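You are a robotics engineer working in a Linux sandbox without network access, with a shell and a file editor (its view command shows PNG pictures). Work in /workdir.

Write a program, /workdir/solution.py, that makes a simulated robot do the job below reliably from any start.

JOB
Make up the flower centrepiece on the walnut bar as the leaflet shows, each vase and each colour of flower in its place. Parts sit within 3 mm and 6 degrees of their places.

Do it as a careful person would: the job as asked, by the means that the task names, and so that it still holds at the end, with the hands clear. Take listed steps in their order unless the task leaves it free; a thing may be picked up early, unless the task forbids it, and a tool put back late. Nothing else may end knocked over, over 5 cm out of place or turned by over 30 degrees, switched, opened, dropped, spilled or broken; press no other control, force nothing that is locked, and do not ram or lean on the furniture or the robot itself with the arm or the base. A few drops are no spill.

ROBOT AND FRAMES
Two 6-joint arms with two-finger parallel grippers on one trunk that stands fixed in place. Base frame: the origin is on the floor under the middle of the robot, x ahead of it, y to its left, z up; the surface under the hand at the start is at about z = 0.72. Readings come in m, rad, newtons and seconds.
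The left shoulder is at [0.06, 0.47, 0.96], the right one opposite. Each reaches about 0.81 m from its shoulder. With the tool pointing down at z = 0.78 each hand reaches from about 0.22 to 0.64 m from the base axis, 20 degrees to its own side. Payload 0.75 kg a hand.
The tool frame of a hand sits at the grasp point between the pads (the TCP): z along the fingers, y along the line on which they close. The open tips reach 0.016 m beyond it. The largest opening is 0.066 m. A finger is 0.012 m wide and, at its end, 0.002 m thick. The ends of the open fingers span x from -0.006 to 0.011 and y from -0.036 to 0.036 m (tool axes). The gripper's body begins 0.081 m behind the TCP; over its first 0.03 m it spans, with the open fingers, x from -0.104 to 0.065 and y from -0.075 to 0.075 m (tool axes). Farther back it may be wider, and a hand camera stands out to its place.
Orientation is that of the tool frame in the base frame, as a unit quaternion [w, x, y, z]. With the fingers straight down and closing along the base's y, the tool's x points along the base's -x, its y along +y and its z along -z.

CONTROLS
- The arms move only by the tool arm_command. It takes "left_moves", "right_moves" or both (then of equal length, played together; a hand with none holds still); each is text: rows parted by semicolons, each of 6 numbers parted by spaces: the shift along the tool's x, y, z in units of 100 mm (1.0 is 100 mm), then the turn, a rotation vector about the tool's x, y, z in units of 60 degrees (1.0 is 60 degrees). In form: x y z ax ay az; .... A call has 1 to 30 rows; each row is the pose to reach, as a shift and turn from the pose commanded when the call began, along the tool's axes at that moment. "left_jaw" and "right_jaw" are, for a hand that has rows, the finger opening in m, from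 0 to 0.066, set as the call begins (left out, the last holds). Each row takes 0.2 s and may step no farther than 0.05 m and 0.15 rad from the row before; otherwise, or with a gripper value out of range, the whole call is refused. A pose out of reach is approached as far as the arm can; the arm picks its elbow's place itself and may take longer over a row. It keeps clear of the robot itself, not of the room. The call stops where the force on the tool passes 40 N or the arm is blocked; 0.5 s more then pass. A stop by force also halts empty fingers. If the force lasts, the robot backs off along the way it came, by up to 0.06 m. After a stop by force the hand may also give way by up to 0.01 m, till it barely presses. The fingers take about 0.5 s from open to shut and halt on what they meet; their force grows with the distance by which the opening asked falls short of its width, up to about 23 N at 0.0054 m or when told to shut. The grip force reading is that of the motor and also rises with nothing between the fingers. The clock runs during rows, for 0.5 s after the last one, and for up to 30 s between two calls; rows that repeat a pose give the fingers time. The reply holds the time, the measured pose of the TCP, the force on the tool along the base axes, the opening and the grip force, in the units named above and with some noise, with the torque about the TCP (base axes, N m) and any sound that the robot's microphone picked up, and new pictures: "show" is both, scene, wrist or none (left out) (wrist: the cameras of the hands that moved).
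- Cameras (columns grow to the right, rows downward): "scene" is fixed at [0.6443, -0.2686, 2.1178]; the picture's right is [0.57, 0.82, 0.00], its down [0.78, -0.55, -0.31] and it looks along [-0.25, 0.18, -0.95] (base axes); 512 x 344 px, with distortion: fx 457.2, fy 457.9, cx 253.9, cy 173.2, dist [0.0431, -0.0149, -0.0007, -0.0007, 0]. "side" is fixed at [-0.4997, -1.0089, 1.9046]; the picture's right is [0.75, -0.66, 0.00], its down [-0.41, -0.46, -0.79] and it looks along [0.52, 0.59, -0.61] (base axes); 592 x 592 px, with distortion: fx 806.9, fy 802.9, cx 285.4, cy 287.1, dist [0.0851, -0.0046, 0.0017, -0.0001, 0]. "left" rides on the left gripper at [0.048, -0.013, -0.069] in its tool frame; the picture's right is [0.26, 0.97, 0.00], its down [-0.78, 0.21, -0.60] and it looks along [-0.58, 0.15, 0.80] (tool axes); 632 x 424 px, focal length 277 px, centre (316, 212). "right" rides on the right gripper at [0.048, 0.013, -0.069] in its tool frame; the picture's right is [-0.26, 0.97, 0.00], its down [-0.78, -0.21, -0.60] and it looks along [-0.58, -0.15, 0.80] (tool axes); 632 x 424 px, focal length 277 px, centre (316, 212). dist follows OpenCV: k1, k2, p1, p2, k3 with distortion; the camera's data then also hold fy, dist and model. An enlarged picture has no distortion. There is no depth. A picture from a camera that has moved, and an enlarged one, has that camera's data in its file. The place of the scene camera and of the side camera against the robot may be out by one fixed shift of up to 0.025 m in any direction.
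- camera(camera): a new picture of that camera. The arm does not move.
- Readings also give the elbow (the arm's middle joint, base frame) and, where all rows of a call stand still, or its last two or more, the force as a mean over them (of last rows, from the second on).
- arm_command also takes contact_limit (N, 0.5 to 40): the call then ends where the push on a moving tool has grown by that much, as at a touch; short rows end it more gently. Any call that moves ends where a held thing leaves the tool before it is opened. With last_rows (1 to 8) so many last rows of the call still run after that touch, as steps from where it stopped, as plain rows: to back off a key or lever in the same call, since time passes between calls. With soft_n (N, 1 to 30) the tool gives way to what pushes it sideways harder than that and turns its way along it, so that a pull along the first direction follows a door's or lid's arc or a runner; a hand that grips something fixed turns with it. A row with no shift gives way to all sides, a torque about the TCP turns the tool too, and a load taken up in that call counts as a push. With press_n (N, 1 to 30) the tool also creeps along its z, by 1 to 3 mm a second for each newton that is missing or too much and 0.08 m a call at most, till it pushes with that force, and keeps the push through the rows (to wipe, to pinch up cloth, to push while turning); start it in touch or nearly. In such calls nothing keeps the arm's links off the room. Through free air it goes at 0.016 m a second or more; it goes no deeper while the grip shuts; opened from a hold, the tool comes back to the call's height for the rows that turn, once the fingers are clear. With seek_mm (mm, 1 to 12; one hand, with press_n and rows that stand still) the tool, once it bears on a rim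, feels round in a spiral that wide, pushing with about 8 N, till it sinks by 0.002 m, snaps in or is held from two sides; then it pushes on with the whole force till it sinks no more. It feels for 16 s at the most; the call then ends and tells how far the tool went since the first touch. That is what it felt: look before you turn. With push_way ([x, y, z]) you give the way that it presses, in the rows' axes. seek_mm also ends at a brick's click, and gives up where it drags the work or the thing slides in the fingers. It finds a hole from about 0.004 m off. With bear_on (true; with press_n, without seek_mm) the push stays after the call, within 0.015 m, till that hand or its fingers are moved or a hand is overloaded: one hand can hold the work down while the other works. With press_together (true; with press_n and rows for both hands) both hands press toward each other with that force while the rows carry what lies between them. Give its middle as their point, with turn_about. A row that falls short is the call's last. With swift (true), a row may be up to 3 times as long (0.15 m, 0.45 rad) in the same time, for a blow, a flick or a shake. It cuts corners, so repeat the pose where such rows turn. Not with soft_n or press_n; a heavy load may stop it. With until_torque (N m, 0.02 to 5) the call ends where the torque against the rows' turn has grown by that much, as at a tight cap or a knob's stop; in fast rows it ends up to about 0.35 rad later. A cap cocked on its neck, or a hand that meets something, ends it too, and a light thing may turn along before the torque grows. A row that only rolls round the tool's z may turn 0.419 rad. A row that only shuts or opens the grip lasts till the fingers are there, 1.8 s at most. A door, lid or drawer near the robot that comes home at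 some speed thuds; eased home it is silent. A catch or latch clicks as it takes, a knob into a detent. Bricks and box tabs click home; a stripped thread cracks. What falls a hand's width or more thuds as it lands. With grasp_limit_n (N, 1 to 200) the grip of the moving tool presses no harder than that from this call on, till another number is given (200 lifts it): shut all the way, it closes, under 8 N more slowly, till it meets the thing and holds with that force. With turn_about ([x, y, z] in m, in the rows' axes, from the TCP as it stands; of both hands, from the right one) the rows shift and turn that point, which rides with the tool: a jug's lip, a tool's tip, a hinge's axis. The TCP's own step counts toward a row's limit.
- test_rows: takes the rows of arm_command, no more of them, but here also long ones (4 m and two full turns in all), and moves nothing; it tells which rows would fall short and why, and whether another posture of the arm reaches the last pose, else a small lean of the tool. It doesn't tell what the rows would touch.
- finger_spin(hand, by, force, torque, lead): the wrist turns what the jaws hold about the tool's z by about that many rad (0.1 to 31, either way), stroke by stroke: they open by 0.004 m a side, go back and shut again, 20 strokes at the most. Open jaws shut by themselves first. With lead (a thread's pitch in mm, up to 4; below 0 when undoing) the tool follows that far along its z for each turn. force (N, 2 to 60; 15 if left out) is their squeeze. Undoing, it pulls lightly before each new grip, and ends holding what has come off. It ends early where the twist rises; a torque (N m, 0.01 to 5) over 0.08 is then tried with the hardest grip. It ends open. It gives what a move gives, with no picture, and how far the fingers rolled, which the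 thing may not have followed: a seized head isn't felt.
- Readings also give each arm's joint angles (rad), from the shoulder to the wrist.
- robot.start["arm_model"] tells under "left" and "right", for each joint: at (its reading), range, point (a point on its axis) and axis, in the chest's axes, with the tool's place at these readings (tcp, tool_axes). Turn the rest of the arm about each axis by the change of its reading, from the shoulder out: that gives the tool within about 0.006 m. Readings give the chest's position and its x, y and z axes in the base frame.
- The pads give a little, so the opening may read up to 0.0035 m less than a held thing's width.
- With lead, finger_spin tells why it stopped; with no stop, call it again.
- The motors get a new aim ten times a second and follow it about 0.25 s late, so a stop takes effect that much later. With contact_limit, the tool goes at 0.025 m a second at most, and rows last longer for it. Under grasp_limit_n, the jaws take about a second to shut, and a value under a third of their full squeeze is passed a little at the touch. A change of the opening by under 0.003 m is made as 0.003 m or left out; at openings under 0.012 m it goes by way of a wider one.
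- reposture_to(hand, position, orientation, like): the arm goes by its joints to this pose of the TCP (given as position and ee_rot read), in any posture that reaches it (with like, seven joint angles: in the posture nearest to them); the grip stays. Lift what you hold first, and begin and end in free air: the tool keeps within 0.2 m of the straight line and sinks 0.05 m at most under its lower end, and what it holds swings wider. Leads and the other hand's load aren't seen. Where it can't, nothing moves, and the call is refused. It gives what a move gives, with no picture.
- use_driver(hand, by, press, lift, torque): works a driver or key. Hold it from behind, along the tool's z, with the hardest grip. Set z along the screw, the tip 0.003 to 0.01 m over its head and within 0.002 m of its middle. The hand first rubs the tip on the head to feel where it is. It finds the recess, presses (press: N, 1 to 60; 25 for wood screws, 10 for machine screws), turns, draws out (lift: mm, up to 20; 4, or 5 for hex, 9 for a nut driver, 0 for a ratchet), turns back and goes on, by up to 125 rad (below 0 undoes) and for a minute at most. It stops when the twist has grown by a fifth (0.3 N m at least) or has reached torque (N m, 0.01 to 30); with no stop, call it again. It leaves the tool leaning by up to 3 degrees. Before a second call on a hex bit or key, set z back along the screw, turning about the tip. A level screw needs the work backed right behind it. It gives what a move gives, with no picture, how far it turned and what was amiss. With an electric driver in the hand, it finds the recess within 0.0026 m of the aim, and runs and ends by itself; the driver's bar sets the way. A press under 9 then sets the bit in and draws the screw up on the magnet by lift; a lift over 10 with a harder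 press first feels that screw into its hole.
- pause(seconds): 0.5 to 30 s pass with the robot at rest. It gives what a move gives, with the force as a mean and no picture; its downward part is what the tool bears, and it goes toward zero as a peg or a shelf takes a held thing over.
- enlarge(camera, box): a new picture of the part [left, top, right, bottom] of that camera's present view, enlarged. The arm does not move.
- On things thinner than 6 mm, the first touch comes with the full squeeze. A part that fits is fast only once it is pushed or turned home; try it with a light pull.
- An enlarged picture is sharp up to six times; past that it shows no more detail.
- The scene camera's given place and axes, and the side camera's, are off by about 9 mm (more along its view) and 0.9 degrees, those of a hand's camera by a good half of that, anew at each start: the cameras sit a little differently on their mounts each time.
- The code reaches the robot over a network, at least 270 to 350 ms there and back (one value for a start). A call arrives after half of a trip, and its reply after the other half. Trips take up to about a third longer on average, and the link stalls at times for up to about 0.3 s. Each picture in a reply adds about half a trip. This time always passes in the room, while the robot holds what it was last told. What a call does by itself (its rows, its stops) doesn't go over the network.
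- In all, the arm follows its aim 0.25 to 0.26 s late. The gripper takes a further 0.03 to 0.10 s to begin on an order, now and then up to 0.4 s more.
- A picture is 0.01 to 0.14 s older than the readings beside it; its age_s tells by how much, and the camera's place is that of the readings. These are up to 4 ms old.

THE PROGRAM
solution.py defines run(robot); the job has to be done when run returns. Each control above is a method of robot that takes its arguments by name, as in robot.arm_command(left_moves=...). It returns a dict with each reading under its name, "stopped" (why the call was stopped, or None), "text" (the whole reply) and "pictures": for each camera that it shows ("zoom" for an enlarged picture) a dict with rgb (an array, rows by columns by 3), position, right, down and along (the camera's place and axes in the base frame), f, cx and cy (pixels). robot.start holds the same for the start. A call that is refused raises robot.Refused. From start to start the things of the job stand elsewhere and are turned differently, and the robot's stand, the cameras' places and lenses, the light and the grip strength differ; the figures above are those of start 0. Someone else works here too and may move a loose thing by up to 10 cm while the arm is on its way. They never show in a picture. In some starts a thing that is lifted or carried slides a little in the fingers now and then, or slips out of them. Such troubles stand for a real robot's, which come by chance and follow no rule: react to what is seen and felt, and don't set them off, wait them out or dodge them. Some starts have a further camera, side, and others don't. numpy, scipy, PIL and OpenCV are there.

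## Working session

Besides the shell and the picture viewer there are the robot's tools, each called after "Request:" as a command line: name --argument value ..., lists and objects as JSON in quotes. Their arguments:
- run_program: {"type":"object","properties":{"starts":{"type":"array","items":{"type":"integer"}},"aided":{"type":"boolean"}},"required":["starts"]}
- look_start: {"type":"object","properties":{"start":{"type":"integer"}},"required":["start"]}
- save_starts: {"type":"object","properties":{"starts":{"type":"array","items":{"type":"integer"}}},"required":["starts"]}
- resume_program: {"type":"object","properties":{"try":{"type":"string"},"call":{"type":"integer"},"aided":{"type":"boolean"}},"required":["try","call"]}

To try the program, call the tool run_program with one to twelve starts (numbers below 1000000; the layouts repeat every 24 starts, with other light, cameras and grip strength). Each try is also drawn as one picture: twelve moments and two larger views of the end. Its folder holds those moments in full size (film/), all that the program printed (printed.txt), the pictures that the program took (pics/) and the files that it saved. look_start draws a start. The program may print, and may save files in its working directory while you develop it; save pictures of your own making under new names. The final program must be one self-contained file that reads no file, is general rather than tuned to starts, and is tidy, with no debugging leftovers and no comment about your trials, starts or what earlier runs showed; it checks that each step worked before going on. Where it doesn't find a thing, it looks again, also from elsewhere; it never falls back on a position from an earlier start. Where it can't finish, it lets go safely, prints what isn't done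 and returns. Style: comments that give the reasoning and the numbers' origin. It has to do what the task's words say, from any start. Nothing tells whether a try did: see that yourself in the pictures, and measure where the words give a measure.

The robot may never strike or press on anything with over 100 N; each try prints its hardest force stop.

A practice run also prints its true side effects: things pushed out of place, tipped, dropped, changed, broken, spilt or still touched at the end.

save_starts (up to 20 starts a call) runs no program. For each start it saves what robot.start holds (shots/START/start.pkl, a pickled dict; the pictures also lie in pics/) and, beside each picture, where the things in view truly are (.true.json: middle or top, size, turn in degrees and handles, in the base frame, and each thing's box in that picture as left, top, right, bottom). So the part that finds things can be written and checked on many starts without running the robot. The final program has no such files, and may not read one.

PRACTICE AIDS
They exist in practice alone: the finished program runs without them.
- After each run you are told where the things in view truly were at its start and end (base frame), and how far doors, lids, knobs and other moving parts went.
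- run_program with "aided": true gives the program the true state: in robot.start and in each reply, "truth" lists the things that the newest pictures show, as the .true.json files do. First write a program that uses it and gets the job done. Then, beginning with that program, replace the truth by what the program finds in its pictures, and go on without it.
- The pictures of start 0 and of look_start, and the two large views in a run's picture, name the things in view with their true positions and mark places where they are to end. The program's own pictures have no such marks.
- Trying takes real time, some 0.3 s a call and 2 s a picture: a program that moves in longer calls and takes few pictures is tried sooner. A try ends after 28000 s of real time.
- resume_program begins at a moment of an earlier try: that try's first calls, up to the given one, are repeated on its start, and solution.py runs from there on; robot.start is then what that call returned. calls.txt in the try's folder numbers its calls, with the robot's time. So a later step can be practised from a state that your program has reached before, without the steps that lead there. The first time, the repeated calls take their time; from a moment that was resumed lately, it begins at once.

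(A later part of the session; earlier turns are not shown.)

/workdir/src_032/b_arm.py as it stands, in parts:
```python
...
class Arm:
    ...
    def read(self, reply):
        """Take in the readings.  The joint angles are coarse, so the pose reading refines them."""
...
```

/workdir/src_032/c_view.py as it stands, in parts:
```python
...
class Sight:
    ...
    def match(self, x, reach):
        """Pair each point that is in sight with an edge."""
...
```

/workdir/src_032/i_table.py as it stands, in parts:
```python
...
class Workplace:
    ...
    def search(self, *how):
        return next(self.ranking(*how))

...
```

View /workdir/v/m.png

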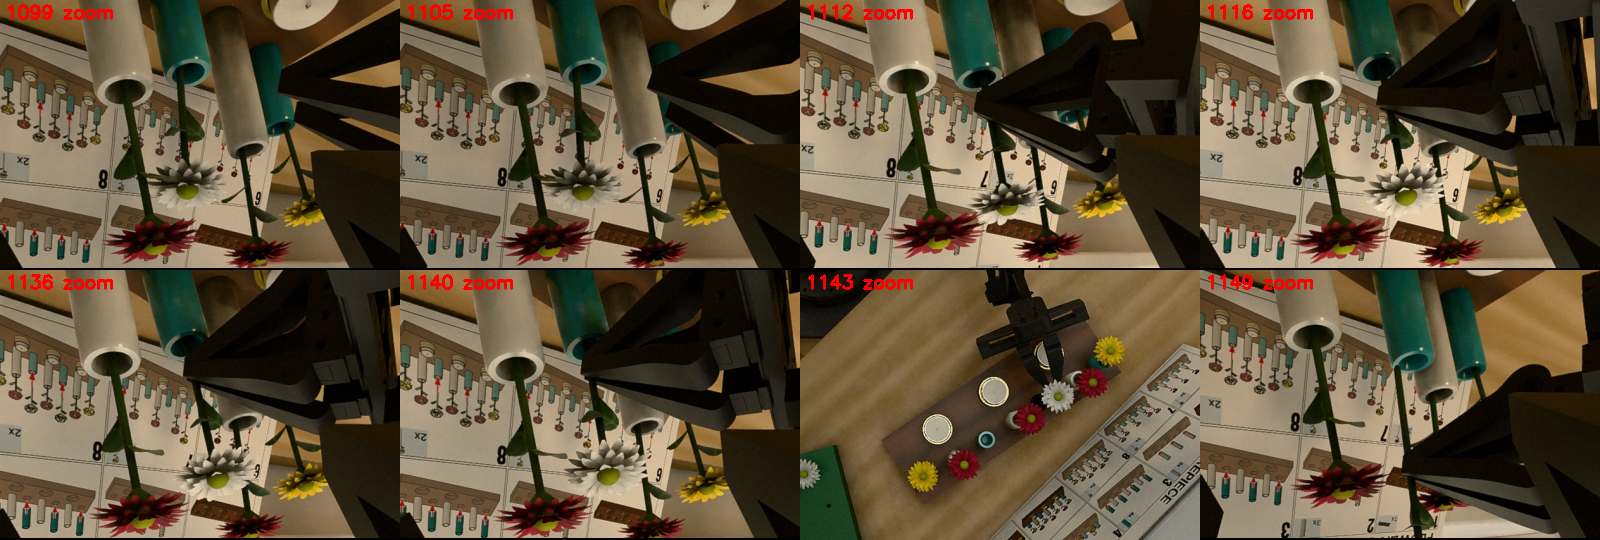

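```bash
cd /workdir && cat src/h_plan.py src/i_table.py
```

```text
# ------------------------------------------------------------------------------------ planning

SOCKET_DEPTH = 0.018  # for vases and cups alike
RECESS_DEPTH = 0.0075  # of a cup, for its tealight
BORE_DEPTH = 0.0625  # of a vase, for its flower
# How deep each kind is lowered into its hole before it is let go; the rest it slides by itself.
LOWERED = {"tall": 0.014, "short": 0.014, "cup": 0.011, "tealight": 0.004, "flower": BORE_DEPTH}
# A leaning part dips into its hole by radius x lean, about 1.5 mm, and the rim then centres it.
LEAN = {"tall": 0.11, "short": 0.11, "cup": 0.075, "tealight": 0.07, "flower": 0.0}
# A stem has a round end and 5 mm of play in its vase, so a flower always comes to lean on the rim:
# by 3 degrees if its foot is 1.7 mm toward that side, by 9 if that has slid to the other wall, as
# it does after any knock.  So it is let go leaning a little, just short of the floor and the rim.
STEM_PLAY, FLOWER_LEAN, STEM_AT_RIM = 0.0047, 0.03, 0.0035
BACK_OFF = 0.055  # the fingers come and go along their own axis from this far

# For each kind, the ways to hold it: the height over its foot, its thickness there, how far that
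# point lies beyond the TCP (low parts are taken with the very tips), and the pitches of the hand in
# degrees (at the last one the camera nearly touches).  A tealight is held so high that the tips'
# lowest corners stay over the cup's rim.  A flower is held by its stem, under the stiff leaves that
# begin at 0.080, or by its head, but not from high above, where that hides the stem from the camera.
GRASPS = {"tall": [(0.088, 0.026, 0.004, (0, 15, 30, 45, 55, 65, 75)), (0.068, 0.026, 0.004, (30, 45, 55, 65, 75))],
          "short": [(0.062, 0.026, 0.006, (0, 15, 30, 45, 55, 65, 72)), (0.066, 0.026, 0.010, (56, 62, 68, 74))],
          "cup": [(0.028, 0.046, 0.009, (0, 15, 30, 40, 48, 56))],
          "tealight": [(0.0142, 0.038, 0.010, (0,)), (0.0156, 0.038, 0.010, (15,)),
                       (0.0166, 0.038, 0.010, (30, 40, 50))],
          "flower": [(0.073, 0.004, 0.009, (56, 65, 73)), (0.055, 0.004, 0.006, (50, 62, 74)),
                     (0.126, 0.040, 0.008, (30, 40, 50)), (0.126, 0.040, 0.009, (62, 72, 80))]}
# A fallen part may also be taken in any other way that leaves its top free for the other hand.
# Below zero the hand is rolled over; at 180 it comes at the foot.
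ANY_PITCH = (50, 70, 90, 110, 130, 155, 180, -50, -70, -90, -110, -130)
FIRST_GRIPS = {"tall": [(0.025, 0.026, 0.008), (0.050, 0.026, 0.008)],
               "short": [(0.012, 0.026, 0.008), (0.030, 0.026, 0.008)],
               "cup": [(0.008, 0.046, 0.009)], "tealight": [(0.004, 0.038, 0.010)],
               "flower": [(0.025, 0.004, 0.011), (0.055, 0.004, 0.010), (0.126, 0.040, 0.007)]}
HEADINGS = np.radians(np.arange(-180, 180, 4))


class Limb:
    """An upper arm or forearm, as a rod that is thick enough to take in its motors."""

    def __init__(self, start, end):
        self.start, self.way = start, end - start

    def distance(self, points):
        share = np.clip((points - self.start) @ self.way / (self.way @ self.way), 0, 1)
        return norm(points - self.start - share[..., None] * self.way) - 0.045


def arm_solids(arm, q=None, width=None):
    """An arm as the other one has to avoid it; the margin is for what the boxes leave out."""
    q = arm.q if q is None else q
    elbow, wrist, _, _ = links(q)
    return [Hand(*arm.pose(q), arm.width if width is None else width, 0.012),
            Limb(arm.shoulder, arm.shoulder + elbow), Limb(arm.shoulder + elbow, arm.shoulder + wrist)]


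def part_points(part):
    """Points over a part's surface."""
    across = frame_about(part.axis)
    rings = [(part.radius, h) for h in np.linspace(0, part.height, int(part.height / 0.015) + 2)]
    if part.kind == "flower":
        rings += [(HEAD_RADIUS, part.height), (HEAD_RADIUS, part.height - HEAD_HEIGHT)]
    return np.vstack([part.foot + h * part.axis + r * ring(12) @ across.T for r, h in rings])


def clearance(arm, postures, width, solids, load=None, floor=TABLE):
    """The least gap in each posture between the solids or the table and the hand, the forearm and
    a load (points in tool axes).  The gripper's body is known less well than its tips."""
    points = hand_points(width)
    doubt, tips = 0.03 * norm(points), np.flatnonzero(points[:, 2] > 0)
    if load is not None:
        points, doubt = np.vstack([points, load]), np.r_[doubt, np.zeros(len(load))]
    elbow, wrist, tcp, axes = links(postures)
    share = np.linspace(0, 1, 7)[:, None]
    points = arm.shoulder + np.concatenate([tcp[:, None] + points @ np.swapaxes(axes, 1, 2),
                                            wrist[:, None] + share * (elbow - wrist)[:, None]], 1)
    doubt = np.r_[doubt, np.full(7, 0.05)]
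    points[:, tips, 2] += 0.004  # it does no harm if the tips brush what is under them
    gap = (points[..., 2] - floor - doubt).min(1)
    for solid in solids:
        # The whole gripper lies within 0.17 of a point 0.11 behind the TCP.
        near = solid.distance(arm.shoulder + tcp - 0.11 * axes[..., 2]) < 0.24 + 0.2 * isinstance(solid, (Hand, Limb))
        if near.any():
            gap[near] = np.minimum(gap[near], (solid.distance(points[near]) - doubt).min(1))
    return gap


class Grasp:
    """How an arm holds a part; the heading is free at each end, as all parts are round."""

    def __init__(self, arm, kind, height, thickness, beyond, pitch):
        self.arm, self.height, self.thickness, self.pitch = arm, height, thickness, pitch
        self.name = (arm.side, height, pitch)
        self.axis = UP @ tool_axes(0, np.radians(pitch))  # the part's axis and foot in tool axes
        self.pads = np.array([FINGER_MIDDLE, 0, beyond])  # the point between the pads that holds it
        self.foot = self.pads - height * self.axis
        self.worth = 1 - 0.0017 * abs(pitch) - 20 * (beyond - 0.004)  # steep and deep grips are firmest
        self.by_stem = thickness < 0.01
        self.opening = thickness + (0.020 if self.by_stem else 0.014)
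        # Fingers that leave a tealight must not come to grip the cup under it.
        self.release = thickness + (0.015 if self.by_stem or kind == "tealight" else 0.008)

    def pose(self, foot, heading, axis=UP):
        """The hand's pose that puts the part there, with the fingers toward the heading."""
        axes = frame_about(self.axis).T
        axes = frame_about(axis) @ turn(2, heading + np.pi / 2 - np.arctan2(axes[1, 1], axes[0, 1])) @ axes
        return foot - axes @ self.foot, axes

    def solids(self, part, heading):
        """The arm as it will be when it has left the part there, and when it has backed off."""
        tcp, axes = self.pose(part.foot, heading, part.axis)
        return [solid for back in (0, BACK_OFF)
                for solid in arm_solids(self.arm, self.arm.solve(tcp - back * axes[:, 2], axes), self.release)]

    def room(self, part):
        """How well the arm reaches the part with its best heading, whatever may be in the way."""
        return self.arm.room(self.arm.solve(*self.pose(part.foot, HEADINGS, part.axis))).max()

    def merits(self, part, width, solids, lean=0.0, facing=None):
        """The merit of each heading for taking or leaving the part where it is; below 0 for no way.

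        The hand must be clear at the part, backed off from it, and with the part raised out of
        its hole; with a lean, also while the part leans outward by that much over the hole.
        Headings along facing, or against it, are preferred.
        """
        arm = self.arm
        tcp, axes = self.pose(part.foot, HEADINGS, part.axis)
        back, rise = -BACK_OFF * axes[..., 2], part.way_out()
        stages = [(tcp + shift, axes) for shift in (0, 0.4 * back, back, rise / 2, rise)]
        if lean:
            leaning = unit(UP + lean * unit((part.foot - arm.shoulder) * [1, 1, 0]))
            stages += [self.pose(part.foot + shift, HEADINGS, leaning) for shift in (rise / 3, rise)]
        q = np.array([arm.solve(*stage) for stage in stages])
        room = np.where(abs(q - q[0]).max((0, 2)) < 1.0, arm.room(q).min(0), -1)
        gap = np.where(room > 0, 1.0, -1.0)
        # The way up from the backed-off place matters under the heads of flowers.
        upward = [arm.solve(tcp + back + height * UP, axes) for height in (0.025, 0.05)]
        for stage, postures in enumerate(list(q) + upward):
            open_ = gap > 0
            if open_.any():
                shut = 3 <= stage < len(q)
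                gap[open_] = np.minimum(gap[open_], clearance(arm, postures[open_], self.thickness if shut else width,
                                                              solids + [part] * (self.by_stem and not shut)))
        merit = np.minimum(gap / 0.007, 1.0) - 0.1 + 0.2 * np.minimum(gap / 0.02, 1.0)
        ease = (0.5 + 0.5 * np.minimum(room / 0.35, 1)) * (1 - 0.03 * abs(q[0, :, 5]))
        if facing is not None:
            ease *= 1 - 0.5 * np.sin(HEADINGS - facing) ** 2
        return np.where(merit > 0, merit * ease, -1)


def best_heading(merits):
    return merits.max(), HEADINGS[merits.argmax()]


def grasps_for(arms, kind, fallen=False):
    ways = GRASPS[kind] + [(*grip, ANY_PITCH) for grip in FIRST_GRIPS[kind] if fallen]
    return [Grasp(arm, kind, *grip, pitch) for arm in arms for *grip, pitches in ways for pitch in pitches]


# ------------------------------------------------------------------- moving about and measuring

# The share of a part's outline that agreed, the part as measured, and the doubt left of its tilt.
Measured = collections.namedtuple("Measured", "share part doubt")


def better(*measurements):
    return max(measurements, key=lambda measured: measured.share)


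class Workplace:
    """What is known of the table, and the ways of moving over it and of looking at it."""

    def __init__(self, robot):
        self.robot = robot
        self.arms = [Arm(robot, "left"), Arm(robot, "right")]
        self.camera = SceneCamera(robot)
        self.bar = self.block = self.leaflet = None
        self.parts = []
        self.missed = []  # parts that a hand did not find where the scene camera had seen them
        self.setbacks, self.chance = 0, np.random.default_rng(0)
        # The platform that the arms stand on, with the 0.02 that the robot keeps from it.
        self.bounds = [Box([-0.1, 0, 0.79], np.eye(3), [0.3, 0.62, 0.065])]

    def other(self, arm):
        return self.arms[1 - self.arms.index(arm)]

    def things(self, *without):
        for arm in self.arms:
            if arm.held:
                arm.carried()
        names = [getattr(thing, "name", thing) for thing in without]
        return [t for t in [self.bar, self.block, self.leaflet] + self.parts + self.bounds
                if t and getattr(t, "name", t) not in names]

    def seat(self, kind, index):
        """A part of that kind as it will stand at that socket."""
        floor = self.bar.socket(index) - SOCKET_DEPTH * UP
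        depth, under = {"tealight": (RECESS_DEPTH, "cup"),
                        "flower": (BORE_DEPTH, "tall" if index % 2 else "short")}.get(kind, (SOCKET_DEPTH, None))
        part = Part(kind, floor + (SHAPES[under][1] - depth if under else 0) * UP)
        part.sunk, part.place = depth, index
        if kind == "flower":  # tall ones lean back and short ones forward, which leaves room for the fingers
            part.axis = unit(UP + (1 if index % 2 else -1) * FLOWER_LEAN * self.bar.axes[:, 1])
        return part

    def set_bar(self, bar):
        """Note a new place of the bar, and of all that rides on it."""
        placed = [part for part in self.parts if part.place is not None]
        for part in placed:
            part.foot = part.foot + bar.socket(part.place) - self.bar.socket(part.place)
        self.bar, bar.filled = bar, tuple(part.place for part in placed)

    def park(self, *arms):
        for arm in arms:
            if abs(arm.q - arm.parked()).max() > 0.1:
                self.travel(arm, arm.parked())
            if not arm.aim_known:
                arm.settle_at(arm.parked())

    def way(self, arm, goal, width):
        """Up, across and down again, no higher than it takes to pass everything by 0.015.

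        Returns the postures and by how much the worst of them is clearer than it has to be.
        """
        solids, other = self.things(arm.held), arm_solids(self.other(arm))
        load = part_points(arm.held.at(arm.grasp.foot, arm.grasp.axis)) if arm.held else None
        ends = clearance(arm, np.array([arm.q, goal]), width, solids, load)
        best = (-np.inf, None)
        for height in np.arange(0.78, 1.18, 0.03):
            up, down = arm.raised(arm.q, height), arm.raised(goal, height)[::-1]
            across = arm.swing(up[-1], down[0], count=int(abs(up[-1] - down[0]).max() / 0.1) + 4)
            path = np.clip(np.vstack([up, across, down]), *(JOINT_ENDS + arm.calibration[:6]))
            wanted = np.r_[np.full(len(up), min(ends[0] - 0.002, 0.004)), np.full(len(across), 0.015),
                           np.full(len(down), min(ends[1] - 0.002, 0.006))]
            apart = clearance(arm, path, width, other, load, floor=0.0)
            spare = min((clearance(arm, path, width, solids, load) - wanted).min(),
                        apart.min() - min(apart[0] - 0.001, 0.008), (arm.room(path).min() + 0.14) / 5)
            if abs(np.diff(path, axis=0)).max() < 0.9 and spare > best[0]:
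                best = (spare, list(path[1:]) + [goal])
            if best[0] >= 0:
                break
        note("way", arm.side, height, best[0])  #DBG
        return best

    def travel(self, arm, goal, jaw=None):
        """Go to a posture; the other arm is sent home first if it is in the way and has nothing."""
        width = arm.width if jaw is None else max(jaw, arm.width)
        spare, path = self.way(arm, goal, width)
        other = self.other(arm)
        if spare < 0 and not other.held and abs(other.q - other.parked()).max() > 0.1:
            room, out_of_the_way = self.way(other, other.parked(), other.width)
            if room > max(spare, -0.008):
                other.follow(out_of_the_way)
                spare, path = self.way(arm, goal, width)
        if spare < -0.008:
            raise Setback("no clear way for the %s arm" % arm.side)
        arm.follow(path, jaw=jaw)

    def watch(self, arm, targets, bearing, slope, coming=()):
        """Bring this arm's camera to where it sees the target points, if it can be along that
        bearing (or against it) and looking down by that slope.  It also keeps clear of the solids
        that are coming.  After setbacks, chance has a say, so that it looks from elsewhere."""
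        solids = self.things() + arm_solids(self.other(arm))
        middle = targets.mean(0)
        bearings, slopes, distance, short = grid(np.radians(np.arange(-110, 111, 10)), np.radians([20, 28, 36, 46, 56]),
                                                 [0.17, 0.21, 0.26, 0.33, 0.42], np.radians([10, 22])).T
        bearings = bearings + bearing_of(middle - arm.shoulder)
        ray = np.stack([np.cos(bearings) * np.cos(slopes), np.sin(bearings) * np.cos(slopes), -np.sin(slopes)], 1)
        # The camera looks 36 degrees ahead of the fingers; the target is to lie short of its axis.
        axes = tool_axes(bearings, np.radians(90 - 36) - slopes + short)
        q = arm.solve(middle - distance[:, None] * ray - axes @ CAMERA_IN_TOOL, axes)
        eye, ahead = camera_ahead(arm, q)
        outside = np.mean(angle_between(targets - eye[:, None], ahead[:, None]) > 0.72, 1)
        merit = (abs(np.cos(bearings - bearing)) - 1.5 * distance - abs(slopes - slope) + np.minimum(arm.room(q), 0.2)
                 - 0.04 * abs(q - arm.q).max(1) - 2 * outside)
        merit += 0.07 * min(self.setbacks, 3) * self.chance.normal(size=len(q))
        good = []
        for i in np.argsort(-merit):
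            if len(good) > 5 and merit[i] < sorted(good)[-6][0]:
                break
            if arm.room(q[i]) > 0.03 and clearance(arm, q[i:i + 1], JAW_MAX, solids + list(coming))[0] > 0.02:
                hidden = shadow(eye[i], solids + [Hand(*arm.pose(q[i]), JAW_MAX, boxes=[])], -0.001)(targets)
                good.append((merit[i] - 2 * hidden.mean(), i))
        for _, i in sorted(good, reverse=True)[:12]:
            spare, path = self.way(arm, q[i], JAW_MAX)
            if spare > -0.003:
                note("watch", arm.side, _, distance[i], np.degrees([bearings[i] - bearing, slopes[i]]))  #DBG
                arm.follow(path, jaw=JAW_MAX)
                return arm.look()
        raise Setback("the %s hand finds no place to look from" % arm.side)

    def hidden_from(self, view, thing):
        """A test for the points of a thing that others cover in this picture."""
        hands = [solid for arm in self.arms for solid in arm_solids(arm)]
        if view.arm:
            hands = [Hand(*view.arm.pose(view.joints + view.arm.calibration[:6]), view.width, boxes=[]),
                     Hand(*self.other(view.arm).pose(), self.other(view.arm).width)]
        return shadow(view.eye, self.things(thing) + hands, 0.001)

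    def ranking(self, views, groups, shifts, possible=None, coarse=0.0):
        """Groups of parts, each at its best shift, those first that lie best along the edges.

        The groups hold the same parts in different poses; what covers them is taken from the first,
        unless the search is coarse, by steps of that length.  possible(part, shifts) may rule some out.
        """
        scores = np.zeros((len(groups), len(shifts)))
        for view in views:
            blur = max(0.0006, 0.9 * coarse - 0.001) * view.scale(groups[0][0].middle)  # so that no step skips an edge
            directions = edge_directions(view, max(1.0, blur))
            keeps = [coarse > 0 or ~self.hidden_from(view, part)(part.outline(view.eye).points) for part in groups[0]]
            for row, group in zip(scores, groups):
                for part, keep in zip(group, keeps):
                    row += edge_scores(view, directions, part.outline(view.eye), keep, shifts, 0.2 * (coarse > 0))
        if possible:
            scores[~np.array([possible(group[0], shifts) for group in groups])] = -np.inf
        for i in np.argsort(-scores.max(1), kind="stable"):
            yield [part.at(part.foot + shifts[scores[i].argmax()], part.axis) for part in groups[i]]

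    def search(self, *how):
        return next(self.ranking(*how))

    def search_tips(self, views, part, height, most, shifts, possible=None):
        """The best of a part's poses when it is tipped by up to most about that height, and shifted."""
        step = 0.0022 / max(height, part.height - height, part.radius)
        steps = step * np.arange(-int(most / step), int(most / step) + 1)
        tips = sorted((tip for tip in grid(steps, steps) if norm(tip) <= most), key=norm)
        return self.search(views, [[part.tipped(tip, height)] for tip in tips], shifts, possible)[0]

    def bar_models(self, parts):
        """The bar and the vases and cups among the parts that sit in it, each with a function that
        gives it for a shift of the bar."""
        bar = self.bar
        return [(bar, bar.moved)] + [
            (part, lambda x, p=part: p.at(p.foot + bar.moved(x).socket(p.place) - bar.socket(p.place), p.axis))
            for part in parts if part.seated and part.mouth]

    def align(self, views, socket, but):
        """Fit the bar's place and the cameras' poses to the bar and to the vases and cups near a
        socket, but for one part.  Returns the views as corrected."""
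        snap("align", self, but, views, socket)  #DBG
        bar = self.bar
        models = self.bar_models(part for part in self.parts
                                 if part is not but and norm((part.foot - bar.socket(socket))[:2]) < 0.06)
        owns = 3 + np.arange(6 * len(views)).reshape(-1, 6)
        sights = [Sight(lambda x, v=view, k=own, m=model: (v.nudged(x[k]), m(x[:3])), [0, 1, 2, *own],
                        self.hidden_from(view, thing)) for thing, model in models for view, own in zip(views, owns)]
        prior = block_diag(firm([0.0012, 0.0012, 0.003]), *[view.firmness for view in views])
        agreed, shown, x, information = fit_near_or_far(sights, prior)
        note("align", agreed, shown, (1000 * x[:3]).round(1), (1000 * x[3:].reshape(-1, 6)[:, :3]).round(1).tolist())  #DBG
        if shown > 60 and agreed < 0.4 * shown:
            raise Setback("the bar is not where it was")
        self.set_bar(bar.moved(x[:3]))
        views = [view.nudged(x[own]) for view, own in zip(views, owns)]
        for view, own in zip(views, owns):  # the edges' own bias of about 0.2 mm remains
            covariance = np.linalg.inv(information[np.ix_(own, own)]) + np.diag([2e-4 ** 2] * 3 + [0] * 3)
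            view.firmness = np.linalg.inv(covariance)
        return views

    def measure(self, part, views, spread, reaches=NEAR):
        """Fit a part to pictures; spread is that of its shift and tip."""
        snap("measure", self, part, views, spread, reaches)  #DBG
        owns = 5 + np.arange(6 * len(views)).reshape(-1, 6)
        sights = [Sight(lambda x, v=view, k=own: (v.nudged(x[k]), part.moved(x[:5])), [0, 1, 2, 3, 4, *own],
                        self.hidden_from(view, part)) for view, own in zip(views, owns)]
        x, information = fit(sights, block_diag(firm(spread), *[view.firmness for view in views]), reaches)
        agreed, shown = np.transpose([sight.agreement(x) for sight in sights])
        # A pose that suits one picture only is wrong, however much of the part that one shows.
        share = min(agreed.sum() / max(shown.sum(), 30), np.min((agreed + 6) / (shown + 6)) + 0.1)
        doubt = np.sqrt(np.linalg.eigvalsh(np.linalg.inv(information)[3:5, 3:5])[-1])
        note("measure", part.kind, np.stack([agreed, shown], 1).tolist(), (1000 * x[:5]).round(1), "%.2f %.3f" % (share, doubt))  #DBG
        _S['last'] = sights, x, agreed, shown  #DBG
        return Measured(share, part.moved(x[:5]), doubt)
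```

```bash
cd /workdir && cat src/b_arm.py; cat dev.py; cat ex/ms2.py
```

```text
# ---------------------------------------------------------------------------------- the arms

# Link lengths as robot.start["arm_model"] gives them; the upper arm is cranked by 0.05955.
UPPER, CRANK = np.hypot(0.3, 0.05955), np.arctan2(0.05955, 0.3)
FOREARM, HAND = 0.3, 0.19974
# The joint ranges used: inside the arm's own, and away from the two singular postures
# (elbow stretched at CRANK, wrist straight at 0), where the controller would swing.
JOINT_LOW = np.array([-2.0, -1.5, 0.42, -2.9, 0.18, -2.9])
JOINT_HIGH = np.array([2.0, 1.17, 2.95, 2.9, 2.08, 2.9])
# No joint is ever aimed beyond these, which lie just inside the ranges of the arm's model.
JOINT_ENDS = np.array([[-3.03, -1.8, 0.25, -3.03, -1.8, -3.03], [3.03, 1.21, 3.09, 3.03, 2.18, 3.03]])
# A soft joint comes to rest off its aim: it sags under the weight beyond it, and friction holds it
# anywhere within a band.  Fitted to the readings, each as a fixed part and a part per metre of lever.
SAG = np.array([[0, 0.0006, 0.0041, 0, 0, 0], [0, 0.0347, 0.016, 0.1035, 0.0735, 0]])
HALF_BAND = np.array([[0.0049, 0.0026, 0, 0.0027, 0.0016, 0.0059], [0, 0.0193, 0.026, 0, 0.0317, 0]])
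JAW_MAX = 0.066
# Spread expected of: six joint zeros, the shoulder's place, the camera's place and its aim.
CALIBRATION_SPREAD = np.array([0.012] * 3 + [0.05] * 3 + [0.004] * 3 + [0.006] * 3 + [0.01] * 3)


def links(q):
    """Elbow, wrist and TCP (from the shoulder) and the tool's axes, for one or many postures."""
    waist = turn(2, q[..., 0])
    elbow = (waist @ turn(1, q[..., 1] + CRANK))[..., 2] * UPPER
    forearm = waist @ turn(1, q[..., 1] + q[..., 2])
    wrist = elbow + forearm[..., 2] * FOREARM
    axes = forearm @ turn(2, q[..., 3]) @ turn(1, q[..., 4]) @ turn(2, q[..., 5])
    return elbow, wrist, wrist + axes[..., 2] * HAND, axes


def reach_to(wrist):
    """The first three joints that put the wrist there, elbow up; stretched if it is too far."""
    out = np.hypot(wrist[..., 0], wrist[..., 1])
    cos = np.clip((np.sum(wrist ** 2, -1) - UPPER ** 2 - FOREARM ** 2) / (2 * UPPER * FOREARM), -1, 1)
    bend = np.arccos(cos)
    lean = np.arctan2(out, wrist[..., 2]) - np.arctan2(FOREARM * np.sin(bend), UPPER + FOREARM * cos)
    return np.stack([bearing_of(wrist), lean - CRANK, bend + CRANK], -1)


def levers(q):
    """The lever that the weight has on each joint in one posture."""
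    elbow, wrist, tcp, _ = links(q)
    hand = 0.45 * wrist + 0.55 * tcp
    out = turn(2, q[0])[:, 0]
    rolled = turn(2, q[0]) @ turn(1, q[1] + q[2]) @ turn(2, q[3])
    twist = np.cross(UP, hand - wrist) @ rolled
    return np.array([0, (elbow + wrist + hand) @ out / 2, (hand + 0.6 * wrist - 1.6 * elbow) @ out / 1.3,
                     twist[2], twist[1], 0])


class Arm:
    """One arm.  Poses and postures here are true ones: the readings plus the calibration."""

    def __init__(self, robot, side):
        self.robot, self.side = robot, side
        model = robot.start["arm_model"][side]
        self.mount = np.add(robot.start["chest position"], model["point"][1])
        self.out = 1 if side == "left" else -1  # the sign of y on this arm's side
        self.mirror = np.array([-self.out, 1, 1, -self.out, 1, -self.out], float)
        self.calibration = np.zeros(15)
        self.held = None  # the part in the fingers
        self.grasp = None  # how it lies there
        self.read(robot.start)
        self.jaw = JAW_MAX
        self.aim = self.joints.copy()  # the joint readings last commanded
        self.aim_known = False
        self.lead = np.zeros(6)  # where the aim lies in each joint's band: -1 to 1
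        self.trim = np.zeros((6, 2))  # what has been learned of each joint's sag and band
        self.doubt = np.tile(np.diag([0.004, 0.002]) ** 2, (6, 1, 1))  # and its covariance

    def read(self, reply):
        """Take in the readings.  The joint angles are coarse, so the pose reading refines them."""
        w, x, y, z = reply[self.side + "_ee_rot"]
        axes = Rotation.from_quat([x, y, z, w]).as_matrix()
        q = np.array(reply[self.side + "_joint angles"])[[0, 1, 3, 4, 5, 6]] * self.mirror
        _, _, tcp, turned = links(q + np.vstack([np.zeros(6), 1e-5 * np.eye(6)]))
        # Errors in units of the readings' steadiness: 0.1 mm, 0.7 mrad, and 0.6 mrad a joint.
        error = np.hstack([(tcp + self.mount - reply[self.side + "_position"]) / 1e-4,
                           to_rotvec(turned @ axes.T) / 7e-4])
        slope = (error[1:] - error[0]).T / 1e-5
        self.joints = q - np.linalg.solve(slope.T @ slope + np.eye(6) / 6e-4 ** 2, slope.T @ error[0])
        self.width = reply[self.side + "_grip_width"]

    @property
    def shoulder(self):
        return self.mount + self.calibration[6:9]

    @property
    def q(self):
        return self.joints + self.calibration[:6]

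    def pose(self, q=None):
        _, _, tcp, axes = links(self.q if q is None else q)
        return tcp + self.shoulder, axes

    def lowest_tip(self):
        tcp, axes = self.pose()
        return tcp[2] + (hand_points(self.width)[:12] @ axes[2]).min()

    def hold(self, part):
        """Note how the part lies in the fingers."""
        tcp, axes = self.pose()
        self.held, self.grasp.foot, self.grasp.axis = part, (part.foot - tcp) @ axes, part.axis @ axes

    def carried(self):
        """The held part, brought up to date with the hand's pose."""
        tcp, axes = self.pose()
        self.held.foot, self.held.axis = tcp + axes @ self.grasp.foot, axes @ self.grasp.axis
        return self.held

    def solve(self, tcp, axes):
        """The posture for a pose (or for arrays of poses), with the wrist bent the usual way."""
        first = reach_to(tcp - axes[..., 2] * HAND - self.shoulder)
        m = np.swapaxes(turn(2, first[..., 0]) @ turn(1, first[..., 1] + first[..., 2]), -1, -2) @ axes
        last = [np.arctan2(m[..., 1, 2], m[..., 0, 2]), np.arccos(np.clip(m[..., 2, 2], -1, 1)),
                np.arctan2(m[..., 2, 1], -m[..., 2, 0])]
        return np.concatenate([first, np.stack(last, -1)], -1)

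    def room(self, q):
        """How far the posture is inside the ranges used; below zero it is not to be taken."""
        q = q - self.calibration[:6]
        return np.minimum(q - JOINT_LOW, JOINT_HIGH - q).min(-1)

    def settle_at(self, q):
        """Go to a posture by the one absolute command, after which the aim is known exactly."""
        self.aim = q - self.calibration[:6]
        _, _, tcp, axes = links(self.aim)
        x, y, z, w = Rotation.from_matrix(axes).as_quat()
        self.read(self.robot.reposture_to(
            hand=self.side, position=(tcp + self.mount).tolist(), orientation=[w, x, y, z],
            like=np.insert(self.aim * self.mirror, 2, 0.0).tolist()))
        self.lead, self.aim_known = np.zeros(6), True

    def send(self, aims, jaw=None, **options):
        """Command joint readings, one to a row; steps near a row's 0.05 and 0.15 rad are split."""
        rows = [self.aim]
        for aim in np.clip(aims, *JOINT_ENDS):
            _, _, tcp, axes = links(np.array([rows[-1], aim]))
            count = int(max(norm(tcp[1] - tcp[0]) / 0.042, norm(to_rotvec(axes[0].T @ axes[1])) / 0.125,
                            abs(aim - rows[-1]).max() / 0.2)) + 1
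            rows += list(np.linspace(rows[-1], aim, count + 1)[1:])
        if jaw is not None:
            self.jaw = float(np.clip(jaw, 0, JAW_MAX))
            options[self.side + "_jaw"] = self.jaw
        for first in range(1, len(rows), 30):
            _, _, tcp, axes = links(np.array(rows[first - 1:first + 30]))
            moves = np.hstack([(tcp[1:] - tcp[0]) @ axes[0] / 0.1,
                               to_rotvec(axes[0].T @ axes[1:]) / (np.pi / 3)])
            options[self.side + "_moves"] = ";".join(" ".join("%.6f" % v for v in row) for row in moves)
            reply = self.robot.arm_command(**options)
            self.read(reply)
            self.aim = rows[min(first + 29, len(rows) - 1)]
            if reply["stopped"] or "out of reach" in reply["text"]:
                note("STOP", self.side, reply["text"].splitlines()[-1])  #DBG
                # A stop makes the measured pose the commanded one; a row that fell short leaves
                # the aim where the arm was last able to go.
                self.lead, self.aim_known = np.zeros(6), False
                self.aim = self.joints - (0 if reply["stopped"] else self.give(self.q))
                raise Setback("the %s arm stopped: %s" % (self.side, reply["stopped"] or "out of reach"))
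        return reply

    def give(self, q):
        """By how much the readings will differ from the aim in this posture, with the present lead."""
        lever = levers(q)
        band = HALF_BAND[0] + HALF_BAND[1] * abs(lever) + self.trim[:, 1]
        return SAG[0] + SAG[1] * lever + self.trim[:, 0] - self.lead * band

    def follow(self, path, free=True, **options):
        """Follow postures.  A joint that has to move is led by its friction; one that has not is
        aimed at the middle of its band, where nothing shakes it loose."""
        start = last = self.q
        self.lead, aims = np.zeros(6), []
        for q in path:
            moves = abs(q - last) > 0.0007
            self.lead = np.where(moves, np.sign(q - last), self.lead)
            last = np.where(moves, q, last)
            aims.append(q - self.calibration[:6] - self.give(q))
        reply = self.send(aims, **options)
        self.doubt += np.diag([0.0008, 0.0004]) ** 2 + np.diag([0.008, 0.002]) ** 2 * min(norm(last - start), 1)
        if free:  # nothing was touched, so the miss tells of the joints that moved (a Kalman step)
            seen = np.stack([abs(self.lead), -self.lead], 1)
            spread = np.einsum("jab,jb->ja", self.doubt, seen)
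            gain = spread / (np.sum(spread * seen, 1, keepdims=True) + 0.0018 ** 2)
            self.trim += gain * np.clip(self.q - path[-1], -0.02, 0.02)[:, None]
            self.trim = np.clip(self.trim, [-0.04, -0.003], [0.04, 0.004])
            self.trim[0, 0] = 0  # the waist's axis is upright
            self.doubt -= gain[:, :, None] * spread[:, None]
        return reply

    def line(self, tcp, axes, step):
        """Postures along the straight line from the present pose, slowing down at its end."""
        here, turned = self.pose()
        swing = to_rotvec(turned.T @ axes)
        count = int(max(norm(tcp - here), 0.2 * norm(swing)) / step) + 1
        share = np.r_[np.arange(1, count) / count, 1 - 0.3 / count, 1] if count > 1 else np.ones(1)
        path = self.solve(here + share[:, None] * (tcp - here),
                          turned @ Rotation.from_rotvec(share[:, None] * swing).as_matrix())
        if self.room(path[-1]) < -0.16 or abs(np.diff(np.vstack([self.q, path]), axis=0)).max() > 0.7:
            raise Setback("the %s arm cannot follow the line" % self.side)
        return list(path)

    def way_back(self, distance):
        """Postures from here on that draw the fingers back along their axis, as far as the arm can."""
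        tcp, axes = self.pose()
        path = self.solve(tcp - np.outer(np.linspace(0, distance, 9)[1:], axes[:, 2]), np.broadcast_to(axes, (8, 3, 3)))
        path = np.vstack([self.q, path])
        able = (self.room(path[1:]) > -0.2) & (abs(np.diff(path, axis=0)).max(1) < 0.7)
        return path[:1 + np.cumprod(able).sum()]

    def glide(self, tcp, axes, step=0.008, **options):
        return self.follow(self.line(tcp, axes, step), **options)

    def shifted(self, point, shifts, joints=(1, 1, 1)):
        """Postures that shift a point of the tool (given in its axes) a little, by the chosen ones
        of waist, shoulder and elbow alone.  Every joint moves in small jumps, so the fewer the better."""
        tcp, axes = self.pose(self.q + 1e-4 * np.eye(4, 6, -1))
        places = tcp + axes @ point
        slope = (places[1:] - places[0]).T / 1e-4 * joints
        steps = np.linalg.solve(slope.T @ slope + 0.0005 * np.eye(3), slope.T @ np.transpose(shifts)).T
        return list(self.q + np.pad(steps, ((0, 0), (0, 3))))

    def home_in(self, tcp, axes, within=0.001, point=np.zeros(3), tries=10):
        """Bring a point of the tool to where it lies at this pose; tells whether that worked.

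        within is the miss allowed: one number, or three for outward, sideways and upward.
        """
        goal = tcp + axes @ point
        for left in range(tries, -1, -1):
            here, turned = self.pose()
            miss = goal - here - turned @ point
            off = abs(miss @ turn(2, self.q[0])) > within
            aimed = norm(to_rotvec(turned.T @ axes)) < (0.016 if 2 * left > tries else 0.03)
            if left == 0 or aimed and not off.any():
                return not off.any()
            in_plane = off[0] | off[2]
            self.follow(self.shifted(point, [miss], (off[1], in_plane, in_plane)) if aimed else [self.solve(tcp, axes)])

    def look(self, point=None, size=None):
        """A picture from rest; enlarged to show that much around a point, if one is given."""
        if point is None:
            reply = self.robot.arm_command(**{self.side + "_moves": "0 0 0 0 0 0", "show": "wrist"})
            self.read(reply)
            self.view = View(reply["pictures"][self.side], self)
            return self.view
        self.read(self.robot.pause(seconds=0.5))
        self.view.joints = self.joints
        box = self.view.at(*self.view.placed(self.calibration)).box_around(point, size)
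        return View(self.robot.enlarge(camera=self.side, box=box)["pictures"]["zoom"], self)

    def set_jaw(self, width, **options):
        """Open or shut on the spot; four rows cover the fingers' delay and travel."""
        return self.send([self.aim] * 4, jaw=width, **options)

    @staticmethod
    def swing(start, goal, count=24):
        """Postures for a long move, in which the wrist sweeps round the shoulder, short of the
        0.6 at which the elbow is stretched."""
        share = np.linspace(0, 1, count + 1)[1:]
        share = (share ** 2 * (3 - 2 * share))[:, None]
        path = start + share * (goal - start)
        _, wrist, _, _ = links(np.array([start, goal]))
        ends = np.stack([np.hypot(wrist[:, 0], wrist[:, 1]), wrist[:, 2]], 1)
        out, height = (ends[0] + share * (ends[1] - ends[0])).T
        out = np.minimum(out, np.sqrt(np.maximum(max(0.595, norm(wrist).max()) ** 2 - height ** 2, 0.01)))
        path[:, :3] = reach_to(np.stack([out * np.cos(path[:, 0]), out * np.sin(path[:, 0]), height], 1))
        return path

    def raised(self, q, height):
        """Postures from q straight up to that height of the TCP, drawn in where the reach ends."""
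        tcp, axes = self.pose(q)
        lifts = np.linspace(0, max(height - tcp[2], 0), int(max(height - tcp[2], 0) / 0.02) + 2)
        wrist = tcp + lifts[:, None] * UP - axes[:, 2] * HAND - self.shoulder
        most = np.sqrt(max(0.598, norm(wrist[0])) ** 2 - wrist[:, 2] ** 2)
        wrist[:, :2] *= np.minimum(most / norm(wrist[:, :2]), 1)[:, None]
        return self.solve(wrist + axes[:, 2] * HAND + self.shoulder, np.broadcast_to(axes, (len(lifts), 3, 3)))

    def parked(self):
        """Folded beside the shoulder, out of the scene camera's way and the other arm's."""
        return self.solve(self.mount + [0.17, 0.02 * self.out, 0.14], tool_axes(0.1 * self.out, 0.1))
"""offline helpers: S=code() current sources; log(run); replay(run, upto)"""
import glob,pickle,cv2,numpy as np,types,sys,os
from mont import mont
def code(path=None,extra=None):
    src=open(path).read() if path else ''.join(open(f).read() for f in sorted(glob.glob('/workdir/src/[a-y]_*.py')))+(open(extra).read() if extra else '')+open('/workdir/harness.py').read()
    m=types.ModuleType('sol'); sys.modules['sol']=m; open('/tmp/sol_%d.py'%os.getpid(),'w').write(src); exec(compile(src,'/tmp/sol_%d.py'%os.getpid(),'exec'),m.__dict__); return m
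def rundir(r): return sorted(glob.glob(f'/workdir/runs/*{r}'))[-1]
def log(r):
    out=[]; f=open(rundir(r)+'/log.pkl','rb')
    while True:
        try: out.append(pickle.load(f))
        except Exception: return out
def unpack(r):
    d=dict(r); d['pictures']={c:dict(p,rgb=cv2.imdecode(p['rgb'],1)) for c,p in r.get('pictures',{}).items()}; return d
class Halt(BaseException): pass
class Replay:
    class Refused(Exception): pass
    def __init__(s,L,S,upto=10**9): s.L=L; s.i=0; s.start=unpack(L[0][2]); s.upto=upto; s.S=S
    def __getattr__(s,name):
        def call(**k):
            if s.i>=s.upto or s.i+1>=len(s.L): raise Halt()
            s.i+=1; n,a,r=s.L[s.i]; s.S._S['n']=s.i
            if n!=name: print('DIVERGED at',s.i,n,name); raise Halt()
            if 'refused' in r: raise s.Refused(r['refused'])
            return unpack(r)
        return call
def save(ims,cols,w=None,f='/workdir/v/m.png',labels=None):
    cv2.imwrite(f,mont([np.ascontiguousarray(np.clip(i,0,255).astype(np.uint8)[:,:,::-1]) for i in ims],cols,w,labels))
def draw(sight,x,im=None,k=1):
    view,thing=sight.model(x); im=cv2.resize(view.rgb,None,fx=k,fy=k,interpolation=cv2.INTER_CUBIC) if im is None else im
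    px=view.project(thing.outline(view.eye).points); good=np.zeros(len(px),bool); good[np.where(sight.used)[0][abs(sight.misses(x))<1]]=True
    for p,g in zip(px[sight.shown],good[sight.shown]): cv2.circle(im,tuple(np.round((p+.5)*k-.5).astype(int)),max(1,k//2+(k>3)*int(view.focal[0]>400)),(0,255,0) if g else (255,0,255),-1)
    return im
def snaps(r):
    out=[]; f=open(rundir(r)+'/snaps.pkl','rb')
    while True:
        try: out.append(pickle.load(f))
        except Exception: return out
def restore(S,L,b):
    a=S.unsnap(b,None,lambda n,c:cv2.imdecode(L[n][2]['pictures'][c]['rgb'],1))
    for p in a[0].parts+[x for x in a if isinstance(x,S.Part)]:
        p.radius,p.height,p.mouth,p.chamfer=S.SHAPES[p.kind]; p.__dict__.setdefault('seated',p.place is not None); p.__dict__.setdefault('lost',False); p.__dict__.setdefault('stray',False)
    for x in a:
        for v in (x if isinstance(x,list) else [x]):
            if isinstance(v,S.View): v.smooth=cv2.GaussianBlur(v.rgb.astype(np.float32),(0,0),.7)
    return a
def sub(f,a,b,n=1):
    s=open('/workdir/'+f).read(); assert s.count(a)==n or n==0 and a in s,(f,s.count(a),a); open('/workdir/'+f,'w').write(s.replace(a,b))
def crops(S,part,views,Z,size=(600,460),raw=False):
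    sights,x=S._S['last'][:2]; ims=[]
    for i,v in enumerate(views):
        k=4; im=cv2.resize(v.rgb,None,fx=k,fy=k,interpolation=cv2.INTER_CUBIC)
        if not raw:
            for sg in sights[i::len(views)]: im=draw(sg,x,im,k)
        c=v.project(part.foot+part.axis*(part.height+part.sunk)/2)*k; h=Z*v.scale(part.middle)*k/2; g=size[1]/2/h
        im=cv2.warpAffine(im,np.array([[g,0,size[0]/2-g*c[0]],[0,g,size[1]/2-g*c[1]]]),size,flags=cv2.INTER_AREA)
        ims.append(im[::-1,::-1] if v.axes[2,1]>0 else im)
    return ims
import sys; sys.path.insert(0,'/workdir')
from dev import *
S=code(); ims=[]; lab=[]; Z=float(os.environ.get('Z',.17)); cache={}
for a in sys.argv[1:]:
    r,n=a.split(':')[:2]; k=int((a.split(':')+[0])[2])
    if r not in cache: cache[r]=log(r),snaps(r)
    L,SN=cache[r]; b=[s for s in SN if s[0]==int(n) and s[1]=='measure'][k][2]
    job,part,views,spread,reaches=restore(S,L,b); m=job.measure(part,views,spread,reaches)
    c=crops(S,m.part,views,Z,(int(os.environ.get('W',390)),460),bool(os.environ.get('RAW'))); ims+=c; lab+=[a[-9:]]*len(c)
save(ims,int(os.environ.get('C',4)),labels=lab)
```

```bash
cd /workdir && grep -c "missed the vase" runs/03[12]*/notes.txt runs/02[78]*/notes.txt | grep -v ":0"; cat > ex/po1.py <<'EOF'
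import sys,re,glob
# list each poise: grasp, the sequence of "lowered" states, number of calls, END
for r in sys.argv[1:]:
  for f in sorted(glob.glob(f'/workdir/runs/{r}_start*/notes.txt')):
    L=open(f).read().splitlines(); g=None; cur=None
    for l in L:
        m=re.match(r'\[(\d+) (\d+)s\] (.*)',l)
        if not m: continue
        n,t=int(m[1]),m[3]
        if t.startswith('take flower'): g=re.search(r"\(.*?\)",t)[0]
        if t.startswith('hand over'): g=re.search(r"\(.*?\)",t)[0]
        if t.startswith('NB reseat'): g=re.search(r"\(.*?\)",t)[0]; cur=[f[-19:-10],n,'RESEAT',t.split()[2],g]
        if t.startswith('insert flower'): cur=[f[-19:-10],n,'plant',t.split()[2],g]
        if cur and t.startswith('lowered'): cur.append(re.sub(r'\s+',' ',t[8:]).replace('[ ','['))
        if cur and (t.startswith('inserted flower') or t.startswith('SETBACK')): cur.append('n=%d'%(n-cur[1])); cur.append(t if t.startswith('SETB') else '')
        if cur and any(str(c).startswith('n=') for c in cur) and (t.startswith('END flower') or t.startswith('SETBACK') or t.startswith('unclear')):
            cur.append(re.sub(r'\s+',' ',t)[11:]); print(*cur); cur=None
EOF
python3 ex/po1.py 031 032 > /tmp/po.txt; wc -l /tmp/po.txt; grep -E "0.073|0.055" /tmp/po.txt | cut -c1-260
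```

```text
runs/032_start103/notes.txt:1
runs/027_start43/notes.txt:2
runs/028_start40/notes.txt:1
runs/028_start54/notes.txt:4
runs/028_start65/notes.txt:1
180 /tmp/po.txt
1_start90 1233 RESEAT 4 ('right', 0.073, 65) n=16 SETBACK the flower cannot be made out in the fingers  flower cannot be made out in the fingers
1_start90 1258 plant 4 ('right', 0.073, 65) [-2.1 -0.9 8.3] [0.4 -1.7] n=14  4 [ 0.6 -1.6 -0.2] [-1.1 -2.2] 0.8984
1_start93 1174 RESEAT 4 ('right', 0.073, 65) [0.3 -0. 6.5] [-0.3 -1.4] n=21  4 [ 1.1 -2.3 -0.3] [-2. -1.2] 0.8305
_start100 1084 RESEAT 4 ('right', 0.073, 65) [-1. 1. 5.5] [1.1 -1.6] n=17  4 [ 0.9 0.1 -0.1] [ 1. -4.] 0.9000
_start103 1080 plant 2 ('left', 0.073, 65) [1.6 -1.7 5.8] [-0.9 -1.7] n=14  2 [-4.9 -1.1 -0. ] [8. 3.] 0.9365
_start103 1099 RESEAT 2 ('left', 0.073, 65) [-2.1 -3.8 8.5] [-5.3 4.9] [-2.6 -0.9 3.1] [1.1 -0.4] [1.7 -3.9 1.5] [-4.9 1. ] [7.8 -11.1 3.4] [-5.9 5.8] n=42 SETBACK the stem missed the vase   stem missed the vase 
_start103 1201 plant 2 ('left', 0.073, 73) [0.3 1.1 6.3] [-0.2 -1.8] n=30  wer 2 [3.2 5.1 0. ] [-0.8 1.8] 0.2213
```

```bash
cd /workdir && awk '{n=gsub(/\[/,"[")} n>4' /tmp/po.txt | cut -c1-240; awk '{for(i=1;i<=NF;i++) if($i ~ /^n=/) print substr($i,3)}' /tmp/po.txt | sort -n | uniq -c | tr '\n' ';'; python3 ex/ms2.py 032_start103:1112:0 032_start103:1112:1 032_start103:1116:0 032_start103:1136:1 032_start103:1140:1 031_start90:1249:0 2>&1 | tail -3
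```

```text
1_start90 947 plant 5 ('right', 0.126, 30) [-1.2 2. 9.3] [-0.3 1.3] [-1.8 2.6 6. ] [-0.2 1.3] n=35  5 [-0.6 1.2 -0.3] [-0.7 2.8] 0.9236
1_start91 817 RESEAT 1 ('left', 0.126, 30) [-3.3 0. 5. ] [1.6 2.1] [-0.6 0.3 4.7] [0.2 2. ] [-1.2 -0.3 4.9] [0.5 2. ] n=40  1 [-0.6 0.4 -0.1] [1. 3.8] 0.9306
1_start92 1079 RESEAT 0 ('left', 0.126, 40) [0.1 1.1 8.1] [-2.3 0.4] [-0.2 -2.5 6.8] [-1.7 -0.5] n=21  0 [-1.3 0.7 0.2] [-3. -1.2] 0.9508
1_start94 1042 plant 0 ('left', 0.126, 62) [0.6 -1.9 3.7] [0.1 -2.2] [-3.9 -0.5 4.2] [0.4 -2. ] n=31  0 [ 0.8 -0.6 -0.2] [-5.7 -1.4] 0.9153
1_start94 1107 RESEAT 0 ('left', 0.126, 72) [1.1 1.5 9.7] [-1.4 -2.7] [0.3 -1.2 7.2] [-0.6 -1.6] n=22  0 [ 0.9 -2.7 0.6] [-4.6 6.9] 0.8649
1_start94 1134 RESEAT 0 ('left', 0.126, 72) [0.6 0. 9.1] [-1.5 -1.8] [1.5 -0.2 4.4] [-0.6 -1.9] n=20  0 [ 0.3 -1.2 0.3] [-0.2 -2.3] 0.9130
1_start94 1221 plant 2 ('right', 0.126, 72) [3.1 -0.6 4.4] [-0.5 -1.8] [1.7 -1. 5.5] [-0. -1.6] n=31  2 [ 0.3 -1.4 0.2] [ 0. -2.9] 0.9655
_start101 799 plant 5 ('right', 0.126, 30) [-0.9 2.6 5.5] [-0.1 1.4] [1. -1.2 2.3] [-0.3 2.9] [2.1 0.2 3.8] [-0.5 1.7] [2.4 -1.6 3.5] [-0.2 2.3] [1.4 -2.7 2. ] [-0.5 2.8] n=82  5 [ 0. -4. 0.7] [-1.6 7.8] 0.9804
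_start101 886 RESEAT 5 ('right', 0.126, 30) [-0.8 1.6 7.9] [-0.1 1.3] [1.8 0.2 4.4] [-0.4 2.3] [1.2 -2.6 3.7] [-0.3 2.4] [-0.1 3.1 6.8] [0.2 1.3] n=60  5 [ 1.1 -3.7 0.7] [-0.1 8. ] 0.9633
_start101 1187 RESEAT 2 ('left', 0.126, 72) [-0.3 1.1 6.6] [0.2 -2.5] [2.1 -3.1 6.4] [-0.3 -1.6] n=25  2 [ 0.2 -1.9 0.3] [-0.7 -2.9] 0.9587
_start102 757 plant 3 ('right', 0.126, 40) [1.7 2.2 4.3] [-0.3 1.7] [0.9 2.2 7.1] [-0.1 2.1] n=33  3 [ 0.7 -4.3 0.1] [-1.4 8.2] 0.9603
_start102 854 plant 1 ('right', 0.126, 50) [0.9 0.8 2.7] [-1. 1.9] [3.3 1.2 4.3] [-1.2 1.9] n=35  1 [-0.7 0.5 0.1] [-1.7 3. ] 0.9692
_start102 917 plant 5 ('right', 0.126, 30) [0.3 0.8 6.3] [0.1 2.1] [-0. 1.5 4.2] [-0. 1.8] n=39  5 [-0.5 0.4 0.2] [0.6 3.8] 0.9296
_start103 828 plant 1 ('left', 0.126, 50) [-0.4 0.8 4.8] [0.2 1.7] [-0.4 3.7 7. ] [0.5 0.9] [1.8 1.3 5.4] [0.5 2.1] n=46  1 [0.5 1. 0.1] [0.8 3. ] 0.9921
_start103 1099 RESEAT 2 ('left', 0.073, 65) [-2.1 -3.8 8.5] [-5.3 4.9] [-2.6 -0.9 3.1] [1.1 -0.4] [1.7 -3.9 1.5] [-4.9 1. ] [7.8 -11.1 3.4] [-5.9 5.8] n=42 SETBACK the stem missed the vase   stem missed the vase 
_start105 801 plant 3 ('right', 0.126, 62) [-1.1 3.9 8.9] [-0.4 0.9] [-0.4 2.6 4.9] [-0.9 1.7] n=18  3 [-0.2 1.2 0.1] [-1.3 2.7] 0.9597
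_start105 1013 plant 6 ('right', 0.126, 30) [0.8 -2.1 5.8] [0.8 -1. ] [0.9 1.3 8.5] [1. -1.8] n=32  6 [ 1.1 -1.6 -0.1] [ 1.3 -1.8] 0.9167
_start106 1060 plant 2 ('left', 0.126, 72) [1.4 0. 8.7] [0. -2.6] [-1.5 -1.4 4.2] [-0.1 -1.3] n=22  2 [-0. -1.9 0.4] [ 0.7 -2.6] 0.8609
_start107 992 plant 6 ('right', 0.126, 50) [2.8 0.4 6.1] [0.5 -1.4] [0.9 -1.7 4.6] [0.2 -1.8] n=32  6 [-0. 0.6 0.1] [ 1. -4.9] 0.9262
2_start98 765 plant 3 ('right', 0.126, 40) [0.4 -0.8 6.1] [0.1 2.2] [-1.1 -2.1 6.3] [-0.1 2.7] [1.4 -1.4 3.2] [-0.1 2.1] [4. -0.2 2.5] [-1.5 2.5] [0.9 -0.9 5.3] [0.1 2.1] n=63  3 [1.2 0.3 0.2] [-0.8 3.9] 0.8516
2_start98 995 plant 6 ('right', 0.126, 50) [0.8 -1.7 6.3] [0.5 -1.5] [0.3 -1. 4.4] [0.3 -1.9] n=34  6 [ 3.5 -2.4 0.2] [-6.6 5.1] 0.9000
      5 9;     15 10;     12 11;     17 12;     12 13;     13 14;      6 15;      8 16;     14 17;      6 18;      7 19;      9 20;     11 21;      8 22;      6 23;      3 24;      3 25;      2 26;      3 27;      3 30;      4 31;      2 32;      1 33;      1 34;      2 35;      1 39;      1 40;      1 42;      1 46;      1 60;      1 63;      1 82;    u = _In(_io.BytesIO(b)); u.robot, u.images = robot, images; return u.load()
                                                                       ~~~~~~^^
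AttributeError: Can't get attribute 'Refused' on <module '__main__' from '/workdir/ex/ms2.py'>
```

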